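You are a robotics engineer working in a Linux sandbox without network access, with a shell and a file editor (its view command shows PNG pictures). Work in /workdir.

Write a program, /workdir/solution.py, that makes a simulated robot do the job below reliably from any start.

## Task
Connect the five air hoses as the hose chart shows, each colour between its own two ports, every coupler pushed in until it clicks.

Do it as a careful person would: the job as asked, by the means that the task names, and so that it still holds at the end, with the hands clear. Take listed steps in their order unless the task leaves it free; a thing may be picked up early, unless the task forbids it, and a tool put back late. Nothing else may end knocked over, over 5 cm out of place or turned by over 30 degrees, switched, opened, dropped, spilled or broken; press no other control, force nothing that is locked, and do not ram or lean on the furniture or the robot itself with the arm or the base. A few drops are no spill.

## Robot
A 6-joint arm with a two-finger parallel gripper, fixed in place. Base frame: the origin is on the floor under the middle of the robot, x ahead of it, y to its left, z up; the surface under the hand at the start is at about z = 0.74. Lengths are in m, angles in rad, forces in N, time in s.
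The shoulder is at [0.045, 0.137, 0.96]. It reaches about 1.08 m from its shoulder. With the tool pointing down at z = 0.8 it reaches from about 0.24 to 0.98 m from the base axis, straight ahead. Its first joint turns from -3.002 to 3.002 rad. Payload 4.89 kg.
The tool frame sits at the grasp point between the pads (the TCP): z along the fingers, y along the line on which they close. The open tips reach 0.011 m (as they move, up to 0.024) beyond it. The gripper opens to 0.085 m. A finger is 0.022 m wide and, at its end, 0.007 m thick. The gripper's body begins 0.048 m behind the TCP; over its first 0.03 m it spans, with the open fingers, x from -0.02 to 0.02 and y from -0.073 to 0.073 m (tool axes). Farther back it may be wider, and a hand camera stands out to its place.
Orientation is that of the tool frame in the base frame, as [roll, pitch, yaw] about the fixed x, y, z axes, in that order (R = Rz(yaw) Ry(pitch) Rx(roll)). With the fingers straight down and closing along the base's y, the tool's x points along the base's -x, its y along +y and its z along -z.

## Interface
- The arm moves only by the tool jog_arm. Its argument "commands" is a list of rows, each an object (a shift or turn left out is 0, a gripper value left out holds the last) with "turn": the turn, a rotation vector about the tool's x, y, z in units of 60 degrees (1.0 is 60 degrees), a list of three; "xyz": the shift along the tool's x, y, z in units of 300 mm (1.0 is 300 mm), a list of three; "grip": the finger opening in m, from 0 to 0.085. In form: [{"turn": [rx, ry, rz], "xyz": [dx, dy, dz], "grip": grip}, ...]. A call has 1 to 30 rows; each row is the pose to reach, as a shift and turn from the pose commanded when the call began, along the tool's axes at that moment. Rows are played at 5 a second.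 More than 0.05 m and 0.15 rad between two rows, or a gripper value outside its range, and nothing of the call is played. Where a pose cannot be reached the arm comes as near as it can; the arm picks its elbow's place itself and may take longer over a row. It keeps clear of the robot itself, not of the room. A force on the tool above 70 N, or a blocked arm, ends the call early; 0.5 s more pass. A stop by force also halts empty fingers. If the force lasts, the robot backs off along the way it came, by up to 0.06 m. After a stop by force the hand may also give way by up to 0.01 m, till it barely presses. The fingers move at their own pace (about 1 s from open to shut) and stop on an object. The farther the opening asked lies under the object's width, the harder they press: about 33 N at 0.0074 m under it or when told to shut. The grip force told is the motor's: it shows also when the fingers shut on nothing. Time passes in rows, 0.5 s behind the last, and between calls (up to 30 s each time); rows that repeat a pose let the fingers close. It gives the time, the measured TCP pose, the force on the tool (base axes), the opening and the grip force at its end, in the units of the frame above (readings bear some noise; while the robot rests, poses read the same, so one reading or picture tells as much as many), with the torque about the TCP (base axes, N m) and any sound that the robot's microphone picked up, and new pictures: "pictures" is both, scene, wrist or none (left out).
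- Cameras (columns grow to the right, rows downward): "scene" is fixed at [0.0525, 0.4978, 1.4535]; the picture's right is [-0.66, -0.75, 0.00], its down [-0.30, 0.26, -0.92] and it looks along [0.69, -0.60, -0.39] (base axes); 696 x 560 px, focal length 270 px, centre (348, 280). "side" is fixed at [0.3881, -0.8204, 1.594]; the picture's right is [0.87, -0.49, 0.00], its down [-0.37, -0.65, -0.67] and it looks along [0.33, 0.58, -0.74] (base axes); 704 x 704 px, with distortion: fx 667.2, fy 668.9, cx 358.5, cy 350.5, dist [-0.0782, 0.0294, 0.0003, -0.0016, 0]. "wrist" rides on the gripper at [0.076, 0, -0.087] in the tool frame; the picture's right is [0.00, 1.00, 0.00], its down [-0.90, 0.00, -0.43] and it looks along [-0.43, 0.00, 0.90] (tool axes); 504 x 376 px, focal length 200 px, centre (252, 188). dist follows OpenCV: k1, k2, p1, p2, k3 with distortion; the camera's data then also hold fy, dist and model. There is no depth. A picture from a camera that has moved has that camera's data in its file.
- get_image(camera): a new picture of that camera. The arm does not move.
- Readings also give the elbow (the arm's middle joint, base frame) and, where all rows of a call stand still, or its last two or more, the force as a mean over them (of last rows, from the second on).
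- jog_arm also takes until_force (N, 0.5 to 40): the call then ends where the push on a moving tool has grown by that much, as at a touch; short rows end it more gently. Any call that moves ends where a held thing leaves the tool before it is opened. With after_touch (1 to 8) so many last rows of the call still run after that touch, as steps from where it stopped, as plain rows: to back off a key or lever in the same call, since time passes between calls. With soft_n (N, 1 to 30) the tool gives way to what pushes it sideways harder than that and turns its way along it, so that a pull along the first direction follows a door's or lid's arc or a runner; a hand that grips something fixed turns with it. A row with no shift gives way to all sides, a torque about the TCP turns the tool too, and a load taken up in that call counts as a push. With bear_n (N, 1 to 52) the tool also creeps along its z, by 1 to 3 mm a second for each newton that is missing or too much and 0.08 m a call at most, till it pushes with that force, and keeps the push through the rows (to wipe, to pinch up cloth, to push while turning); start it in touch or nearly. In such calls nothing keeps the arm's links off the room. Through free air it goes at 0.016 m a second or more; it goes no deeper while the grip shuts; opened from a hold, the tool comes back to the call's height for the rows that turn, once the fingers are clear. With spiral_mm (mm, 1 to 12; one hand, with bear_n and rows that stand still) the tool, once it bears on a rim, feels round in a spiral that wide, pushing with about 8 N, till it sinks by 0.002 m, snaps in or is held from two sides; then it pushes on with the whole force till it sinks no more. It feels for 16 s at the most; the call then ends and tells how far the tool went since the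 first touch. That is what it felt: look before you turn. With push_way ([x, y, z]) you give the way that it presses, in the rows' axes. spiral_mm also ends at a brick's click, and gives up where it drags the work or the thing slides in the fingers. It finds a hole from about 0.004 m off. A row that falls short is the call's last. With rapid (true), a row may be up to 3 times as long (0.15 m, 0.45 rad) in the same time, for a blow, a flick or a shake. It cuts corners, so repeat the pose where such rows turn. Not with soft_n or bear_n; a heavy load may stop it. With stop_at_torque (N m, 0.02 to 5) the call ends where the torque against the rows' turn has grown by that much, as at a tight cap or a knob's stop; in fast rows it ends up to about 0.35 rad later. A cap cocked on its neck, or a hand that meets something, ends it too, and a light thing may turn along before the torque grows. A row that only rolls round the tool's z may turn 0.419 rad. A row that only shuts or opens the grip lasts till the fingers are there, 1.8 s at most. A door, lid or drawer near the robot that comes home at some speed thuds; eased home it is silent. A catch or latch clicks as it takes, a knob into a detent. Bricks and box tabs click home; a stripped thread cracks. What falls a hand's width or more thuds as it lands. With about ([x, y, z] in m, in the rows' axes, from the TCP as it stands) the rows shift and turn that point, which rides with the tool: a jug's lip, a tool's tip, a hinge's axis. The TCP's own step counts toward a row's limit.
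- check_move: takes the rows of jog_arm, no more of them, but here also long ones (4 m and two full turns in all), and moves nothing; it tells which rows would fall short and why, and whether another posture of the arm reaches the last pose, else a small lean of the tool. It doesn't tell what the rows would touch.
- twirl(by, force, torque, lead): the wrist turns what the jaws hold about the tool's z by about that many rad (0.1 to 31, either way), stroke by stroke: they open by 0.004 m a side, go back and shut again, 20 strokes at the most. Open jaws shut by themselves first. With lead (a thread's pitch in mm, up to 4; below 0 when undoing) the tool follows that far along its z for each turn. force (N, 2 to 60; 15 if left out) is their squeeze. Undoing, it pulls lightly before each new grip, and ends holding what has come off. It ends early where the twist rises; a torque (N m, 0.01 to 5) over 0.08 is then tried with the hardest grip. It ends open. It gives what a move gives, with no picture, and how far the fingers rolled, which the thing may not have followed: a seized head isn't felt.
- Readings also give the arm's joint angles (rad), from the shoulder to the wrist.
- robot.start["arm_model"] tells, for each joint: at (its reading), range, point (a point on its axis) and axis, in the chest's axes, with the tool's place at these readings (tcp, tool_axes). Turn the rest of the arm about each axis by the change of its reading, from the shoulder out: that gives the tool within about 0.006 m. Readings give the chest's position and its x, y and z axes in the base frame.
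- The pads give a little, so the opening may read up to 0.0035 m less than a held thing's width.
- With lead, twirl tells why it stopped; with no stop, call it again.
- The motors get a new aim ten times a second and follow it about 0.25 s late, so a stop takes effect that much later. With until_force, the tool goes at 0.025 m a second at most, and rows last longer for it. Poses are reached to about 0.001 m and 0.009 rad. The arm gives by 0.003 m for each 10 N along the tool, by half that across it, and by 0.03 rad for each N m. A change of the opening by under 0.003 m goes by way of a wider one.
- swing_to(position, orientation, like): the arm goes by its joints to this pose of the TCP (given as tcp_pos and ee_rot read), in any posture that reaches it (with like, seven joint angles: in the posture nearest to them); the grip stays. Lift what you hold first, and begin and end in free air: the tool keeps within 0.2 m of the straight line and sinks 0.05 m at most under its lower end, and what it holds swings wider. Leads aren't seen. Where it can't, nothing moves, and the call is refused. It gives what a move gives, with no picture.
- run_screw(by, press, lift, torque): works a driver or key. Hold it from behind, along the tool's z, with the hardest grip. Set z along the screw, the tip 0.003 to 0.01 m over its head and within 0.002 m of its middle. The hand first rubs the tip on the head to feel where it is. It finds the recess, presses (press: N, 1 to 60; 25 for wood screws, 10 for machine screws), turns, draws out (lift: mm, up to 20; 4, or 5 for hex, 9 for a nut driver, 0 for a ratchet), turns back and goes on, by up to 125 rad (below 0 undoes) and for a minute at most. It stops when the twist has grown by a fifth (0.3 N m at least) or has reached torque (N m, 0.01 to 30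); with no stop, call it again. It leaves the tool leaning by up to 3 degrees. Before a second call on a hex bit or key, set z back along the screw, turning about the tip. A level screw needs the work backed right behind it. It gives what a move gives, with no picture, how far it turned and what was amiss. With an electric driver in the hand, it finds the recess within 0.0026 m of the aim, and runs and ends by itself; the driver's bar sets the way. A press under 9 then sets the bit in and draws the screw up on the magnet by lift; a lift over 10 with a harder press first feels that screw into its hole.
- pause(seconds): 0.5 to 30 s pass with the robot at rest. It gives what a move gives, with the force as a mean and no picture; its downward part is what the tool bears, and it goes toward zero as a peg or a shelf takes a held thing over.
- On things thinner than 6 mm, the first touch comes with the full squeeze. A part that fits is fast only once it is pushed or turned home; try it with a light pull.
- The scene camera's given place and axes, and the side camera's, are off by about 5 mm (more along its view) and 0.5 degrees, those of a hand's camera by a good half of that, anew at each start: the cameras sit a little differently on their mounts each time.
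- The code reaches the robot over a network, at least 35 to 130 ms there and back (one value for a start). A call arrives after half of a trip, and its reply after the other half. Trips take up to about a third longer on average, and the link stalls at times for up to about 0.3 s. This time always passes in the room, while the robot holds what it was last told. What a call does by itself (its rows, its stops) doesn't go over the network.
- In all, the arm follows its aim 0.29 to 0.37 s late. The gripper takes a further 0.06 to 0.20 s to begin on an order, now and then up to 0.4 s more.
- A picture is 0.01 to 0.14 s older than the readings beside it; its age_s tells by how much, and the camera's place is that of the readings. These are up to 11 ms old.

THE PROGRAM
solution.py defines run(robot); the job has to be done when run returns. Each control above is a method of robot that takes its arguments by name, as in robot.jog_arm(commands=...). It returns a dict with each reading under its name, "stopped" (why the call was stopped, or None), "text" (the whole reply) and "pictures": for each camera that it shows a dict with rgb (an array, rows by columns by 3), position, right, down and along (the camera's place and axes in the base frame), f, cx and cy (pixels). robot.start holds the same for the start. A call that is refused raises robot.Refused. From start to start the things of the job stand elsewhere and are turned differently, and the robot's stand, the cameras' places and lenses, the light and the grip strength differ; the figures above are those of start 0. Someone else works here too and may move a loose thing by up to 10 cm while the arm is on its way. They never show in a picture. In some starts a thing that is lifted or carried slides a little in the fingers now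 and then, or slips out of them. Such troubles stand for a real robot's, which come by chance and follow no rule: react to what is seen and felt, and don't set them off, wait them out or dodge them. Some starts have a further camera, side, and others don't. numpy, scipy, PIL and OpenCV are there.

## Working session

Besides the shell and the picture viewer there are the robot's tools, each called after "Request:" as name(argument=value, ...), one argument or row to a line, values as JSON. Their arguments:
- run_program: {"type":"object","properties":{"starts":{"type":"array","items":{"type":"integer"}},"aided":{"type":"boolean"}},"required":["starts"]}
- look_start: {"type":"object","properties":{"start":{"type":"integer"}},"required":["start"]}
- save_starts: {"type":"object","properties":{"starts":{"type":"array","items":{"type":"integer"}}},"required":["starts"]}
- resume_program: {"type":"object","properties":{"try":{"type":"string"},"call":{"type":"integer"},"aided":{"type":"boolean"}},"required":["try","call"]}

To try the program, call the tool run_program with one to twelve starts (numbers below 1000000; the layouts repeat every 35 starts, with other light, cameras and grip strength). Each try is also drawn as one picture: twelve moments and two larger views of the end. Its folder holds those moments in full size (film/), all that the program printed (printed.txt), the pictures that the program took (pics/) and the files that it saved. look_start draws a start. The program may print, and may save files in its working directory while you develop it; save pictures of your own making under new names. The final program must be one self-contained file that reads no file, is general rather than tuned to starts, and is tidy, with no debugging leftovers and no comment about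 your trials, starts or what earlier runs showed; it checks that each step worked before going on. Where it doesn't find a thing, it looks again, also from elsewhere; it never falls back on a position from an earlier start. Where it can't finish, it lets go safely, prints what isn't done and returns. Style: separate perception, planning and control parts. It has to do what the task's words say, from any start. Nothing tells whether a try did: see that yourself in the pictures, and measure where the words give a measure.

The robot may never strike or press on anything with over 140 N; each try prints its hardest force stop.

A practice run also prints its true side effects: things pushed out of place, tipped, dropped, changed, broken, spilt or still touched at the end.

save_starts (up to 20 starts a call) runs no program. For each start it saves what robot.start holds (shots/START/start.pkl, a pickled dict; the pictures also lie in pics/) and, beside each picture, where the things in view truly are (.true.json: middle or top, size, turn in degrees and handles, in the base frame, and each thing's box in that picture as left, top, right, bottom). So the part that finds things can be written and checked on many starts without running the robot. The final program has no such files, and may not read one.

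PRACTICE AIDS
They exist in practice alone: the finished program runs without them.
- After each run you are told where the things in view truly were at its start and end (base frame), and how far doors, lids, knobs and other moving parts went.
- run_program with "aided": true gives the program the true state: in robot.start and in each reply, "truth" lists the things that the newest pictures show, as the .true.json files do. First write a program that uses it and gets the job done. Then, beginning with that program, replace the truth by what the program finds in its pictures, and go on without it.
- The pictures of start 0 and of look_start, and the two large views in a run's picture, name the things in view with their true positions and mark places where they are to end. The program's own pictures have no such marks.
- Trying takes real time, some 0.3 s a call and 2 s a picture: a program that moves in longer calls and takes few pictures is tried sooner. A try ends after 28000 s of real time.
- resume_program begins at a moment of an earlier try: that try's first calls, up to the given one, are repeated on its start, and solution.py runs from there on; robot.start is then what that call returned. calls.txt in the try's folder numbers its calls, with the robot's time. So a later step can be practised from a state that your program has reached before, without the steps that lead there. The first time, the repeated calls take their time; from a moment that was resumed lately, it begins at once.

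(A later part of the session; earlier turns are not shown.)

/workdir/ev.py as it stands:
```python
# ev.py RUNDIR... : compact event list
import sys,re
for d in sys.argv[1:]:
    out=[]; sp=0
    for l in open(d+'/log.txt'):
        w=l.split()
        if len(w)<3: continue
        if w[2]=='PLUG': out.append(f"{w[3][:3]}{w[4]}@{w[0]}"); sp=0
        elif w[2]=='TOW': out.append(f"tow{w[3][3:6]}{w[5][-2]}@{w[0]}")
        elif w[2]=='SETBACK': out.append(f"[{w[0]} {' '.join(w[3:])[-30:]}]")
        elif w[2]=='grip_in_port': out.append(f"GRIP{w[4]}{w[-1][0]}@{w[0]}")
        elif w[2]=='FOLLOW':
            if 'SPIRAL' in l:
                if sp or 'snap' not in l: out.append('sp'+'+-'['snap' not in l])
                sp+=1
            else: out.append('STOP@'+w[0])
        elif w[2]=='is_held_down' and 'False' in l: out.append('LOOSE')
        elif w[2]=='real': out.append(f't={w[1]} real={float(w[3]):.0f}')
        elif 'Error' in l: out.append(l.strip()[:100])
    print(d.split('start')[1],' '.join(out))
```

Request:
run_program(
  starts=[415,450,485,520,555,590,433,468,423,441,416,432],
  aided=true,
)

```text
start 415: the program ran to its end; ended at 1226 s after 711 calls; force stops 0; side effects: none; picture: runs/032_start415/film.png
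truly, at the start (base frame, m): blue hose middle [0.566, -0.12, 0.744]; blue coupler middle [0.539, 0.031, 0.747], turned -169.0 degrees; blue coupler middle [0.593, -0.271, 0.747], turned -169.0 degrees; red hose middle [0.817, -0.132, 0.743]; red coupler middle [0.814, 0.076, 0.747], turned 174.0 degrees; red coupler middle [0.831, -0.341, 0.747], turned -179.0 degrees; yellow hose middle [0.766, -0.267, 0.746]; yellow coupler middle [0.76, 0.022, 0.747], turned 177.0 degrees; yellow coupler middle [0.834, -0.549, 0.747], turned 16.0 degrees; green hose middle [0.616, -0.226, 0.744]; green coupler middle [0.618, -0.043, 0.747], turned 179.0 degrees; green coupler middle [0.612, -0.41, 0.747], turned 179.0 degrees; black hose middle [0.757, -0.334, 0.754]; black coupler middle [0.687, -0.162, 0.803], turned 125.0 degrees; black coupler middle [0.791, -0.527, 0.747], turned -87.0 degrees
truly, at the end (base frame, m): blue hose middle [0.685, -0.093, 0.888]; blue coupler middle [0.676, -0.05, 0.805], turned 45.0 degrees; blue coupler middle [0.677, -0.118, 0.805], turned 105.0 degrees; red hose middle [0.711, -0.059, 0.885]; red coupler middle [0.677, 0.06, 0.805], turned 0.0 degrees; red coupler middle [0.677, -0.154, 0.805], turned 138.0 degrees; yellow hose middle [0.682, -0.016, 0.861]; yellow coupler middle [0.677, 0.17, 0.805], turned 178.0 degrees; yellow coupler middle [0.677, -0.226, 0.805], turned 91.0 degrees; green hose middle [0.692, -0.251, 0.896]; green coupler middle [0.677, -0.19, 0.805], turned 45.0 degrees; green coupler middle [0.677, -0.335, 0.805], turned -179.0 degrees; black hose middle [0.703, -0.34, 0.895]; black coupler middle [0.677, -0.262, 0.806], turned 44.0 degrees; black coupler middle [0.677, -0.445, 0.805], turned -178.0 degrees

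start 450: the program ran to its end; ended at 1350 s after 767 calls; force stops 0; side effects: none; picture: runs/032_start450/film.png
truly, at the start (base frame, m): blue hose middle [0.566, -0.12, 0.744]; blue coupler middle [0.539, 0.031, 0.747], turned -169.0 degrees; blue coupler middle [0.593, -0.271, 0.747], turned -169.0 degrees; red hose middle [0.817, -0.132, 0.743]; red coupler middle [0.814, 0.076, 0.747], turned 174.0 degrees; red coupler middle [0.831, -0.341, 0.747], turned -179.0 degrees; yellow hose middle [0.766, -0.267, 0.746]; yellow coupler middle [0.76, 0.022, 0.747], turned 177.0 degrees; yellow coupler middle [0.834, -0.549, 0.747], turned 16.0 degrees; green hose middle [0.616, -0.226, 0.744]; green coupler middle [0.618, -0.043, 0.747], turned 179.0 degrees; green coupler middle [0.612, -0.41, 0.747], turned 179.0 degrees; black hose middle [0.757, -0.334, 0.754]; black coupler middle [0.687, -0.162, 0.803], turned 125.0 degrees; black coupler middle [0.791, -0.527, 0.747], turned -87.0 degrees
truly, at the end (base frame, m): blue hose middle [0.697, -0.078, 0.885]; blue coupler middle [0.677, -0.118, 0.805], turned 1.0 degrees; blue coupler middle [0.676, -0.05, 0.805], turned 149.0 degrees; red hose middle [0.704, -0.056, 0.895]; red coupler middle [0.677, 0.06, 0.805], turned 0.0 degrees; red coupler middle [0.677, -0.154, 0.805], turned 137.0 degrees; yellow hose middle [0.669, -0.012, 0.852]; yellow coupler middle [0.677, -0.226, 0.805], turned -86.0 degrees; yellow coupler middle [0.677, 0.17, 0.805], turned -45.0 degrees; green hose middle [0.69, -0.251, 0.896]; green coupler middle [0.677, -0.19, 0.805], turned 45.0 degrees; green coupler middle [0.677, -0.335, 0.805], turned -179.0 degrees; black hose middle [0.703, -0.338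, 0.893]; black coupler middle [0.677, -0.262, 0.805], turned 62.0 degrees; black coupler middle [0.677, -0.445, 0.805], turned -179.0 degrees

start 485: the program ran to its end; ended at 1214 s after 678 calls; force stops 0; side effects: none; picture: runs/032_start485/film.png
truly, at the start (base frame, m): blue hose middle [0.566, -0.12, 0.744]; blue coupler middle [0.539, 0.031, 0.747], turned -169.0 degrees; blue coupler middle [0.593, -0.271, 0.747], turned -169.0 degrees; red hose middle [0.817, -0.132, 0.743]; red coupler middle [0.814, 0.076, 0.747], turned 174.0 degrees; red coupler middle [0.831, -0.341, 0.747], turned -179.0 degrees; yellow hose middle [0.766, -0.267, 0.746]; yellow coupler middle [0.76, 0.022, 0.747], turned 177.0 degrees; yellow coupler middle [0.834, -0.549, 0.747], turned 16.0 degrees; green hose middle [0.616, -0.226, 0.744]; green coupler middle [0.618, -0.043, 0.747], turned 179.0 degrees; green coupler middle [0.612, -0.41, 0.747], turned 179.0 degrees; black hose middle [0.757, -0.334, 0.754]; black coupler middle [0.687, -0.162, 0.803], turned 125.0 degrees; black coupler middle [0.791, -0.527, 0.747], turned -87.0 degrees
truly, at the end (base frame, m): blue hose middle [0.685, -0.092, 0.888]; blue coupler middle [0.676, -0.05, 0.805], turned 1.0 degrees; blue coupler middle [0.677, -0.118, 0.806], turned 136.0 degrees; red hose middle [0.709, -0.06, 0.885]; red coupler middle [0.677, 0.06, 0.805], turned 1.0 degrees; red coupler middle [0.677, -0.154, 0.805], turned 136.0 degrees; yellow hose middle [0.688, -0.007, 0.875]; yellow coupler middle [0.677, -0.226, 0.805], turned -44.0 degrees; yellow coupler middle [0.677, 0.17, 0.805], turned -79.0 degrees; green hose middle [0.691, -0.251, 0.897]; green coupler middle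 [0.677, -0.19, 0.805], turned 61.0 degrees; green coupler middle [0.677, -0.335, 0.805], turned -180.0 degrees; black hose middle [0.7, -0.34, 0.895]; black coupler middle [0.676, -0.262, 0.805], turned 46.0 degrees; black coupler middle [0.677, -0.445, 0.805], turned -179.0 degrees

start 520: the program ran to its end; ended at 1260 s after 711 calls; force stops 0; side effects: none; picture: runs/032_start520/film.png
truly, at the start (base frame, m): blue hose middle [0.566, -0.12, 0.744]; blue coupler middle [0.539, 0.031, 0.747], turned -169.0 degrees; blue coupler middle [0.593, -0.271, 0.747], turned -169.0 degrees; red hose middle [0.817, -0.132, 0.743]; red coupler middle [0.814, 0.076, 0.747], turned 174.0 degrees; red coupler middle [0.831, -0.341, 0.747], turned -179.0 degrees; yellow hose middle [0.766, -0.267, 0.746]; yellow coupler middle [0.76, 0.022, 0.747], turned 177.0 degrees; yellow coupler middle [0.834, -0.549, 0.747], turned 16.0 degrees; green hose middle [0.616, -0.226, 0.744]; green coupler middle [0.618, -0.043, 0.747], turned 179.0 degrees; green coupler middle [0.612, -0.41, 0.747], turned 179.0 degrees; black hose middle [0.757, -0.334, 0.754]; black coupler middle [0.687, -0.162, 0.803], turned 125.0 degrees; black coupler middle [0.791, -0.527, 0.747], turned -87.0 degrees
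truly, at the end (base frame, m): blue hose middle [0.686, -0.092, 0.887]; blue coupler middle [0.676, -0.05, 0.805], turned 0.0 degrees; blue coupler middle [0.676, -0.118, 0.805], turned 132.0 degrees; red hose middle [0.703, -0.056, 0.895]; red coupler middle [0.677, 0.06, 0.805], turned 0.0 degrees; red coupler middle [0.677, -0.154, 0.805], turned 136.0 degrees; yellow hose middle [0.696, -0.003, 0.889]; yellow coupler middle [0.677, -0.226, 0.805], turned 0.0 degrees; yellow coupler middle [0.677, 0.17, 0.805], turned -90.0 degrees; green hose middle [0.69, -0.251, 0.896]; green coupler middle [0.677, -0.19, 0.805], turned 46.0 degrees; green coupler middle [0.677, -0.335, 0.805], turned 180.0 degrees; black hose middle [0.701, -0.342, 0.896]; black coupler middle [0.677, -0.262, 0.805], turned 46.0 degrees; black coupler middle [0.677, -0.445, 0.805], turned 179.0 degrees

start 555: the program ran to its end; ended at 1282 s after 706 calls; force stops 0; side effects: none; picture: runs/032_start555/film.png
truly, at the start (base frame, m): blue hose middle [0.566, -0.12, 0.744]; blue coupler middle [0.539, 0.031, 0.747], turned -169.0 degrees; blue coupler middle [0.593, -0.271, 0.747], turned -169.0 degrees; red hose middle [0.817, -0.132, 0.743]; red coupler middle [0.814, 0.076, 0.747], turned 174.0 degrees; red coupler middle [0.831, -0.341, 0.747], turned -179.0 degrees; yellow hose middle [0.766, -0.267, 0.746]; yellow coupler middle [0.76, 0.022, 0.747], turned 177.0 degrees; yellow coupler middle [0.834, -0.549, 0.747], turned 16.0 degrees; green hose middle [0.616, -0.226, 0.744]; green coupler middle [0.618, -0.043, 0.747], turned 179.0 degrees; green coupler middle [0.612, -0.41, 0.747], turned 179.0 degrees; black hose middle [0.757, -0.334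, 0.754]; black coupler middle [0.687, -0.162, 0.803], turned 125.0 degrees; black coupler middle [0.791, -0.527, 0.747], turned -87.0 degrees
truly, at the end (base frame, m): blue hose middle [0.686, -0.092, 0.888]; blue coupler middle [0.676, -0.05, 0.805], turned -1.0 degrees; blue coupler middle [0.677, -0.118, 0.805], turned 137.0 degrees; red hose middle [0.709, -0.061, 0.884]; red coupler middle [0.677, 0.06, 0.805], turned -1.0 degrees; red coupler middle [0.677, -0.154, 0.805], turned 137.0 degrees; yellow hose middle [0.671, -0.04, 0.841]; yellow coupler middle [0.677, 0.17, 0.805], turned 44.0 degrees; yellow coupler middle [0.677, -0.226, 0.805], turned 90.0 degrees; green hose middle [0.687, -0.251, 0.897]; green coupler middle [0.676, -0.19, 0.805], turned 48.0 degrees; green coupler middle [0.677, -0.335, 0.805], turned 178.0 degrees; black hose middle [0.701, -0.341, 0.896]; black coupler middle [0.677, -0.262, 0.805], turned 44.0 degrees; black coupler middle [0.677, -0.445, 0.805], turned -180.0 degrees

start 590: the program ran to its end; ended at 1364 s after 746 calls; force stops 0; side effects: none; picture: runs/032_start590/film.png
truly, at the start (base frame, m): blue hose middle [0.566, -0.12, 0.744]; blue coupler middle [0.539, 0.031, 0.747], turned -169.0 degrees; blue coupler middle [0.593, -0.271, 0.747], turned -169.0 degrees; red hose middle [0.817, -0.133, 0.743]; red coupler middle [0.814, 0.076, 0.747], turned 174.0 degrees; red coupler middle [0.831, -0.341, 0.747], turned -179.0 degrees; yellow hose middle [0.766, -0.267, 0.746]; yellow coupler middle [0.76, 0.022, 0.747], turned 177.0 degrees; yellow coupler middle [0.834, -0.549, 0.747], turned 16.0 degrees; green hose middle [0.616, -0.226, 0.744]; green coupler middle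 [0.618, -0.043, 0.747], turned 179.0 degrees; green coupler middle [0.612, -0.41, 0.747], turned 179.0 degrees; black hose middle [0.757, -0.334, 0.754]; black coupler middle [0.687, -0.163, 0.803], turned 125.0 degrees; black coupler middle [0.791, -0.527, 0.747], turned -87.0 degrees
truly, at the end (base frame, m): blue hose middle [0.695, -0.095, 0.884]; blue coupler middle [0.676, -0.05, 0.805], turned -3.0 degrees; blue coupler middle [0.677, -0.118, 0.805], turned 139.0 degrees; red hose middle [0.7, -0.059, 0.891]; red coupler middle [0.677, 0.06, 0.805], turned -1.0 degrees; red coupler middle [0.677, -0.154, 0.805], turned 136.0 degrees; yellow hose middle [0.668, -0.05, 0.839]; yellow coupler middle [0.677, 0.17, 0.805], turned -137.0 degrees; yellow coupler middle [0.677, -0.226, 0.805], turned 91.0 degrees; green hose middle [0.69, -0.251, 0.896]; green coupler middle [0.677, -0.19, 0.805], turned 44.0 degrees; green coupler middle [0.677, -0.335, 0.805], turned -179.0 degrees; black hose middle [0.703, -0.34, 0.894]; black coupler middle [0.677, -0.262, 0.805], turned 42.0 degrees; black coupler middle [0.677, -0.445, 0.805], turned -179.0 degrees

start 433: the program ran to its end; ended at 1078 s after 628 calls; force stops 0; side effects: none; picture: runs/032_start433/film.png
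truly, at the start (base frame, m): blue hose middle [0.574, -0.1, 0.744]; blue coupler middle [0.53, 0.047, 0.747], turned -163.0 degrees; blue coupler middle [0.617, -0.248, 0.747], turned -163.0 degrees; red hose middle [0.816, -0.185, 0.743]; red coupler middle [0.83, 0.023, 0.747], turned 174.0 degrees; red coupler middle [0.778, -0.389, 0.747], turned 160.0 degrees; yellow hose middle [0.753, -0.25, 0.743]; yellow coupler middle [0.743, 0.043, 0.747], turned 180.0 degrees; yellow coupler middle [0.76, -0.544, 0.747], turned -180.0 degrees; green hose middle [0.608, -0.399, 0.744]; green coupler middle [0.564, -0.221, 0.747], turned -166.0 degrees; green coupler middle [0.656, -0.576, 0.748], turned -76.0 degrees; black hose middle [0.815, -0.287, 0.744]; black coupler middle [0.851, -0.092, 0.747], turned 164.0 degrees; black coupler middle [0.779, -0.482, 0.747], turned 167.0 degrees
truly, at the end (base frame, m): blue hose middle [0.692, -0.143, 0.886]; blue coupler middle [0.676, -0.1, 0.805], turned 0.0 degrees; blue coupler middle [0.677, -0.168, 0.805], turned 116.0 degrees; red hose middle [0.709, -0.108, 0.891]; red coupler middle [0.677, 0.01, 0.805], turned 0.0 degrees; red coupler middle [0.677, -0.204, 0.805], turned 137.0 degrees; yellow hose middle [0.698, -0.056, 0.895]; yellow coupler middle [0.677, -0.276, 0.805], turned 1.0 degrees; yellow coupler middle [0.677, 0.12, 0.805], turned -136.0 degrees; green hose middle [0.697, -0.32, 0.894]; green coupler middle [0.677, -0.24, 0.805], turned 0.0 degrees; green coupler middle [0.677, -0.385, 0.805], turned 136.0 degrees; black hose middle [0.711, -0.406, 0.892]; black coupler middle [0.677, -0.495, 0.805], turned 1.0 degrees; black coupler middle [0.677, -0.312, 0.805], turned -179.0 degrees

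start 468: the program ran to its end; ended at 1144 s after 649 calls; force stops 0; side effects: none; picture: runs/032_start468/film.png
truly, at the start (base frame, m): blue hose middle [0.574, -0.101, 0.744]; blue coupler middle [0.53, 0.047, 0.747], turned -163.0 degrees; blue coupler middle [0.617, -0.248, 0.747], turned -163.0 degrees; red hose middle [0.816, -0.185, 0.743]; red coupler middle [0.83, 0.023, 0.747], turned 174.0 degrees; red coupler middle [0.778, -0.389, 0.747], turned 160.0 degrees; yellow hose middle [0.753, -0.25, 0.743]; yellow coupler middle [0.743, 0.043, 0.747], turned 180.0 degrees; yellow coupler middle [0.76, -0.544, 0.747], turned -180.0 degrees; green hose middle [0.608, -0.399, 0.744]; green coupler middle [0.564, -0.221, 0.747], turned -166.0 degrees; green coupler middle [0.656, -0.576, 0.748], turned -76.0 degrees; black hose middle [0.815, -0.287, 0.744]; black coupler middle [0.851, -0.092, 0.747], turned 164.0 degrees; black coupler middle [0.779, -0.483, 0.747], turned 167.0 degrees
truly, at the end (base frame, m): blue hose middle [0.697, -0.145, 0.883]; blue coupler middle [0.676, -0.1, 0.805], turned -1.0 degrees; blue coupler middle [0.677, -0.168, 0.805], turned 114.0 degrees; red hose middle [0.704, -0.109, 0.89]; red coupler middle [0.677, 0.01, 0.805], turned -1.0 degrees; red coupler middle [0.677, -0.204, 0.805], turned 137.0 degrees; yellow hose middle [0.701, -0.057, 0.892]; yellow coupler middle [0.677, -0.276, 0.805], turned 0.0 degrees; yellow coupler middle [0.677, 0.12, 0.805], turned -136.0 degrees; green hose middle [0.697, -0.321, 0.894]; green coupler middle [0.677, -0.24, 0.805], turned -1.0 degrees; green coupler middle [0.677, -0.385, 0.805], turned 145.0 degrees; black hose middle [0.712, -0.406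, 0.892]; black coupler middle [0.677, -0.495, 0.805], turned 0.0 degrees; black coupler middle [0.677, -0.312, 0.805], turned 180.0 degrees

start 423: the program ran to its end; ended at 1123 s after 657 calls; force stops 0; side effects: none; picture: runs/032_start423/film.png
truly, at the start (base frame, m): blue hose middle [0.551, -0.11, 0.744]; blue coupler middle [0.534, 0.042, 0.747], turned -173.0 degrees; blue coupler middle [0.567, -0.263, 0.747], turned -173.0 degrees; red hose middle [0.779, -0.178, 0.746]; red coupler middle [0.792, 0.028, 0.747], turned 162.0 degrees; red coupler middle [0.825, -0.375, 0.748], turned -64.0 degrees; yellow hose middle [0.716, -0.213, 0.744]; yellow coupler middle [0.68, 0.077, 0.747], turned -178.0 degrees; yellow coupler middle [0.806, -0.487, 0.747], turned -113.0 degrees; green hose middle [0.488, -0.369, 0.744]; green coupler middle [0.454, -0.189, 0.747], turned -170.0 degrees; green coupler middle [0.519, -0.55, 0.747], turned -170.0 degrees; black hose middle [0.744, -0.407, 0.743]; black coupler middle [0.787, -0.214, 0.747], turned 84.0 degrees; black coupler middle [0.706, -0.602, 0.747], turned 166.0 degrees
truly, at the end (base frame, m): blue hose middle [0.638, -0.192, 0.887]; blue coupler middle [0.626, -0.15, 0.805], turned 1.0 degrees; blue coupler middle [0.627, -0.218, 0.805], turned 138.0 degrees; red hose middle [0.657, -0.158, 0.886]; red coupler middle [0.627, -0.04, 0.805], turned 45.0 degrees; red coupler middle [0.626, -0.254, 0.805], turned 90.0 degrees; yellow hose middle [0.625, -0.144, 0.859]; yellow coupler middle [0.626, 0.07, 0.805], turned -1.0 degrees; yellow coupler middle [0.627, -0.326, 0.805], turned 134.0 degrees; green hose middle [0.637, -0.351, 0.897]; green coupler middle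 [0.626, -0.29, 0.806], turned 46.0 degrees; green coupler middle [0.627, -0.435, 0.805], turned 179.0 degrees; black hose middle [0.641, -0.465, 0.9]; black coupler middle [0.627, -0.362, 0.805], turned 2.0 degrees; black coupler middle [0.627, -0.545, 0.805], turned 135.0 degrees

start 441: the program ran to its end; ended at 1101 s after 627 calls; force stops 0; side effects: none; picture: runs/032_start441/film.png
truly, at the start (base frame, m): blue hose middle [0.574, -0.114, 0.744]; blue coupler middle [0.544, 0.036, 0.747], turned -168.0 degrees; blue coupler middle [0.603, -0.265, 0.747], turned -168.0 degrees; red hose middle [0.809, -0.201, 0.745]; red coupler middle [0.824, 0.007, 0.747], turned 171.0 degrees; red coupler middle [0.781, -0.408, 0.748], turned -100.0 degrees; yellow hose middle [0.787, -0.246, 0.744]; yellow coupler middle [0.759, 0.044, 0.747], turned 177.0 degrees; yellow coupler middle [0.882, -0.516, 0.747], turned -129.0 degrees; green hose middle [0.559, -0.381, 0.744]; green coupler middle [0.52, -0.202, 0.747], turned -168.0 degrees; green coupler middle [0.596, -0.561, 0.747], turned -168.0 degrees; black hose middle [0.801, -0.405, 0.743]; black coupler middle [0.825, -0.208, 0.747], turned 171.0 degrees; black coupler middle [0.773, -0.602, 0.747], turned 168.0 degrees
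truly, at the end (base frame, m): blue hose middle [0.689, -0.194, 0.886]; blue coupler middle [0.676, -0.15, 0.805], turned -1.0 degrees; blue coupler middle [0.677, -0.218, 0.805], turned 111.0 degrees; red hose middle [0.707, -0.157, 0.891]; red coupler middle [0.678, -0.04, 0.805], turned 0.0 degrees; red coupler middle [0.677, -0.254, 0.805], turned 136.0 degrees; yellow hose middle [0.698, -0.107, 0.897]; yellow coupler middle [0.677, -0.326, 0.805], turned 0.0 degrees; yellow coupler middle [0.677, 0.07, 0.805], turned -134.0 degrees; green hose middle [0.694, -0.348, 0.894]; green coupler middle [0.677, -0.29, 0.805], turned 44.0 degrees; green coupler middle [0.677, -0.435, 0.805], turned -177.0 degrees; black hose middle [0.712, -0.455, 0.892]; black coupler middle [0.677, -0.545, 0.805], turned 1.0 degrees; black coupler middle [0.677, -0.362, 0.805], turned 180.0 degrees

start 416: the program ran to its end; ended at 1174 s after 662 calls; force stops 0; side effects: none; picture: runs/032_start416/film.png
truly, at the start (base frame, m): blue hose middle [0.658, -0.153, 0.744]; blue coupler middle [0.654, 0.0, 0.747], turned -178.0 degrees; blue coupler middle [0.662, -0.307, 0.747], turned -178.0 degrees; red hose middle [0.875, -0.139, 0.743]; red coupler middle [0.899, 0.068, 0.747], turned 171.0 degrees; red coupler middle [0.85, -0.346, 0.747], turned 171.0 degrees; yellow hose middle [0.826, -0.198, 0.743]; yellow coupler middle [0.839, 0.095, 0.747], turned 175.0 degrees; yellow coupler middle [0.81, -0.492, 0.747], turned 176.0 degrees; green hose middle [0.591, -0.352, 0.744]; green coupler middle [0.543, -0.175, 0.747], turned -165.0 degrees; green coupler middle [0.637, -0.53, 0.747], turned -165.0 degrees; black hose middle [0.912, -0.235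, 0.743]; black coupler middle [0.915, -0.037, 0.747], turned 177.0 degrees; black coupler middle [0.907, -0.434, 0.747], turned 177.0 degrees
truly, at the end (base frame, m): blue hose middle [0.74, -0.189, 0.887]; blue coupler middle [0.726, -0.15, 0.805], turned -1.0 degrees; blue coupler middle [0.727, -0.218, 0.806], turned 178.0 degrees; red hose middle [0.759, -0.16, 0.885]; red coupler middle [0.727, -0.04, 0.805], turned 1.0 degrees; red coupler middle [0.727, -0.254, 0.805], turned 138.0 degrees; yellow hose middle [0.718, -0.126, 0.842]; yellow coupler middle [0.726, -0.326, 0.805], turned 5.0 degrees; yellow coupler middle [0.727, 0.07, 0.805], turned -179.0 degrees; green hose middle [0.741, -0.35, 0.896]; green coupler middle [0.727, -0.29, 0.805], turned 42.0 degrees; green coupler middle [0.727, -0.435, 0.805], turned -179.0 degrees; black hose middle [0.744, -0.465, 0.899]; black coupler middle [0.727, -0.362, 0.805], turned -1.0 degrees; black coupler middle [0.727, -0.545, 0.805], turned 136.0 degrees

start 432: the program ran to its end; ended at 1138 s after 639 calls; force stops 0; side effects: none; picture: runs/032_start432/film.png
truly, at the start (base frame, m): blue hose middle [0.641, -0.239, 0.744]; blue coupler middle [0.623, -0.086, 0.747], turned -173.0 degrees; blue coupler middle [0.658, -0.391, 0.747], turned -173.0 degrees; red hose middle [0.84, -0.155, 0.745]; red coupler middle [0.861, 0.052, 0.747], turned 117.0 degrees; red coupler middle [0.792, -0.358, 0.748], turned -173.0 degrees; yellow hose middle [0.832, -0.264, 0.743]; yellow coupler middle [0.822, 0.029, 0.747], turned 177.0 degrees; yellow coupler middle [0.84, -0.558, 0.747], turned 178.0 degrees; green hose middle [0.586, -0.353, 0.744]; green coupler middle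 [0.617, -0.172, 0.747], turned 170.0 degrees; green coupler middle [0.553, -0.534, 0.747], turned 170.0 degrees; black hose middle [0.81, -0.424, 0.743]; black coupler middle [0.783, -0.228, 0.747], turned -178.0 degrees; black coupler middle [0.835, -0.621, 0.747], turned -175.0 degrees
truly, at the end (base frame, m): blue hose middle [0.737, -0.192, 0.887]; blue coupler middle [0.726, -0.15, 0.805], turned -1.0 degrees; blue coupler middle [0.727, -0.218, 0.805], turned 140.0 degrees; red hose middle [0.753, -0.157, 0.896]; red coupler middle [0.727, -0.04, 0.805], turned -1.0 degrees; red coupler middle [0.727, -0.254, 0.805], turned 136.0 degrees; yellow hose middle [0.741, -0.109, 0.906]; yellow coupler middle [0.727, -0.326, 0.805], turned 1.0 degrees; yellow coupler middle [0.727, 0.07, 0.805], turned -179.0 degrees; green hose middle [0.737, -0.352, 0.897]; green coupler middle [0.727, -0.29, 0.805], turned 44.0 degrees; green coupler middle [0.727, -0.435, 0.805], turned -179.0 degrees; black hose middle [0.746, -0.441, 0.898]; black coupler middle [0.727, -0.362, 0.805], turned 44.0 degrees; black coupler middle [0.727, -0.545, 0.805], turned -179.0 degrees
```

```bash
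cd /workdir; grep -H VARIANT runs/032_*/log.txt | sed 's/runs.032_//; s/.log.txt.*VARIANT//' | tr '\n' ';'; echo; python ev.py runs/032_* | fold -w 240; cat runs/032_*/printed.txt | head
```

```text
start415 0.25 0.08;start416 0.25 0.08;start423 0.25 0.0;start432 0.25 0.0;start433 0.25 0.0;start441 0.25 0.0;start450 0.25 0.0;start468 0.25 0.08;start485 0.25 0.08;start520 0.25 0.0;start555 0.25 0.08;start590 0.25 0.08;
415 towyel7@39 towred7@72 bla9@132 bla7@178 towyel2@215 [219 the hose is not where it was] towyel2@240 blu2@297 blu3@336 towgre7@371 gre8@428 gre5@470 red1@539 red4@576 yel6@643 yel0@682 t=1226 real=1781
416 towyel7@39 towred7@72 bla7@132 bla9@180 blu2@247 blu3@288 gre8@350 gre5@399 red1@467 red4@508 yel6@572 yel0@615 GRIP0T@646 t=1174 real=1691
423 towyel7@39 towred7@72 bla7@132 bla9@173 towred7@217 blu2@274 blu3@313 gre8@374 gre5@415 red1@477 red4@520 yel0@584 yel6@625 [654 there is no way to the port] t=1123 real=1613
432 towyel7@39 towred7@72 bla9@132 bla7@178 blu2@240 blu3@281 gre8@346 gre5@389 red1@455 red4@497 yel6@563 yel0@604 t=1138 real=1666
433 towyel7@39 towred7@71 bla7@131 bla9@173 blu2@242 blu3@281 gre5@345 gre8@384 red1@448 red4@489 yel6@554 yel0@595 t=1078 real=1615
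441 towyel7@39 towred7@72 bla7@132 bla9@171 blu2@235 blu3@274 gre8@338 gre5@378 red1@442 red4@484 yel6@551 yel0@593 t=1100 real=1705
450 towyel7@39 towred7@73 bla9@132 [166 r is not where it was expected] GRIP9T@188 bla9@196 bla7@245 blu3@305 blu2@347 towgre7@387 gre8@444 gre5@487 red1@556 red4@597 towyel7@637 yel6@695 yel0@732 t=1350 real=2014
468 towyel7@39 towred7@72 bla7@132 bla9@172 sp- sp+ blu2@247 blu3@286 gre5@348 gre8@389 red1@455 red4@492 yel6@558 yel0@597 GRIP02@629 t=1144 real=1661
485 towyel7@39 towred7@73 bla9@133 bla7@172 blu2@236 blu3@279 sp- towgre7@323 gre8@380 gre5@421 red1@490 red4@536 yel6@605 yel0@645 t=1214 real=1707
520 towyel7@39 towred7@73 bla9@132 [170  finger came down on something] bla7@212 sp- blu2@291 blu3@330 towgre7@368 gre8@423 gre5@462 red1@536 red4@575 yel6@639 yel0@680 t=1259 real=1767
555 towyel7@39 towred7@73 bla9@133 bla7@176 towyel7@214 blu2@271 blu3@309 towgre7@346 gre8@402 sp- gre5@460 red1@525 red4@563 yel0@631 yel6@672 t=1281 real=1855
590 towyel7@39 towred7@73 bla9@131 bla7@175 towyel2@208 blu2@266 blu3@305 towgre7@342 gre8@399 gre5@440 towyel7@477 red1@536 red4@577 yel0@641 [674 r is not where it was expected] yel6@715 t=1364 real=1933
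```

```bash
cd /workdir; for s in 416 423 468; do echo == $s; grep -A12 -n "seat_lift" runs/032_start$s/log.txt | cut -c1-170 | tail -24 | grep -v "  shift\|set_grip" | head -16; done; for s in 415 450 485 520 555 590; do grep "lines" runs/032_start$s/log.txt | awk '{print $1}' | tr '\n' ' '; echo; done
```

```text
== 416
275:643 1135 seat_lift [[V V V V] C(blue [220.   -0.9  45.4] [ 0.  0. -1.] 1.00)] -> 0.0000 
276:643 1135 seat_lift [[V V V V] C(blue [288.    0.   45.4] [ 0.  0. -1.] 1.00)] -> 0.0000 
277:643 1135 seat_lift [[V V V V] C(red [110.    0.   45.4] [ 0.  0. -1.] 1.00)] -> 0.0000 
278:643 1135 seat_lift [[V V V V] C(red [324.    0.   45.4] [ 0.  0. -1.] 1.00)] -> 0.0000 
279:643 1135 seat_lift [[V V V V] C(yellow [ 0.   0.  45.4] [ 0.  0. -1.] 1.00)] -> 0.0035 
281-646 1149 grip_in_port [yellow 0 0.0035] -> True 
288-658 1166 is_held_down  -> True 
290:660 1171 seat_lift [[V V V V] C(yellow [396.    0.   45.4] [ 0.  0. -1.] 1.00)] -> -0.0030 
291:660 1171 seat_lift [[V V V V] C(green [360.    0.   45.4] [ 0.  0. -1.] 1.00)] -> 0.0005 
292:660 1171 seat_lift [[V V V V] C(green [505.    0.   45.4] [ 0.  0. -1.] 1.00)] -> 0.0005 
293:660 1171 seat_lift [[V V V V] C(black [432.    0.   45.4] [ 0.  0. -1.] 1.00)] -> -0.0005 
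294:660 1171 seat_lift [[V V V V] C(black [615.    0.   45.4] [ 0.  0. -1.] 1.00)] -> -0.0005 
295-662 1174 real 1691.3270235061646
== 423
273:654 1117 seat_lift [[V V V V] C(blue [220.   -0.9  45.4] [ 0.  0. -1.] 1.00)] -> -0.0015 
274:654 1117 seat_lift [[V V V V] C(blue [288.    0.   45.4] [ 0.  0. -1.] 1.00)] -> 0.0005 
275:654 1117 seat_lift [[V V V V] C(red [110.    0.   45.4] [ 0.  0. -1.] 1.00)] -> 0.0000 
276:654 1117 seat_lift [[V V V V] C(red [324.    0.   45.4] [ 0.  0. -1.] 1.00)] -> 0.0005 
277:654 1117 seat_lift [[V V V V] C(yellow [ 0.   0.  45.4] [ 0.  0. -1.] 1.00)] -> 0.0035 
278-654 1117 route [P([570.5 -93.4 176. ]) P([   0.  -121.6  114.9])] None
279-654 1117 SETBACK there is no way to the port
280:655 1117 seat_lift [[V V V V] C(yellow [396.    0.   45.4] [ 0.  0. -1.] 1.00)] -> -0.0015 
281:655 1117 seat_lift [[V V V V] C(green [360.    0.   45.4] [ 0.  0. -1.] 1.00)] -> 0.0015 
282:655 1117 seat_lift [[V V V V] C(green [505.    0.   45.4] [ 0.  0. -1.] 1.00)] -> 0.0010 
283:655 1117 seat_lift [[V V V V] C(black [432.    0.   45.4] [ 0.  0. -1.] 1.00)] -> 0.0000 
284:655 1117 seat_lift [[V V V V] C(black [615.    0.   45.4] [ 0.  0. -1.] 1.00)] -> 0.0000 
285-657 1123 real 1613.4120819568634
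== 468
268:626 1100 seat_lift [[V V V V] C(blue [220.   -0.9  45.4] [ 0.  0. -1.] 1.00)] -> 0.0000 
269:626 1100 seat_lift [[V V V V] C(blue [288.    0.   45.4] [ 0.  0. -1.] 1.00)] -> 0.0000 
270:626 1100 seat_lift [[V V V V] C(red [110.    0.   45.4] [ 0.  0. -1.] 1.00)] -> 0.0005 
271:626 1100 seat_lift [[V V V V] C(red [324.    0.   45.4] [ 0.  0. -1.] 1.00)] -> 0.0000 
272:626 1100 seat_lift [[V V V V] C(yellow [ 0.   0.  45.4] [ 0.  0. -1.] 1.00)] -> 0.0055 
274-629 1116 grip_in_port [yellow 0 0.0055] -> True 2s
284-645 1136 is_held_down  -> True 
--
286:647 1140 seat_lift [[V V V V] C(yellow [396.    0.   45.4] [ 0.  0. -1.] 1.00)] -> 0.0010 
287:647 1140 seat_lift [[V V V V] C(green [360.    0.   45.4] [ 0.  0. -1.] 1.00)] -> 0.0010 
288:647 1140 seat_lift [[V V V V] C(green [505.    0.   45.4] [ 0.  0. -1.] 1.00)] -> 0.0015 
289:647 1140 seat_lift [[V V V V] C(black [432.    0.   45.4] [ 0.  0. -1.] 1.00)] -> 0.0000 
290:647 1140 seat_lift [[V V V V] C(black [615.    0.   45.4] [ 0.  0. -1.] 1.00)] -> 0.0005 
291-649 1144 real 1660.7571499347687
39 72 105 215 240 270 371 401 510 614 
39 73 105 185 278 387 417 527 637 667 
39 73 106 209 323 353 461 576 
39 73 105 190 264 368 398 507 610 
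39 73 106 214 244 346 375 496 601 
39 73 106 208 239 342 372 477 507 612 693 
```

```bash
cd /workdir; python mo.py 032_start415:215 032_start450:278 032_start485:209 032_start520:264 032_start555:214 032_start590:208
```

```text
(no output)
```

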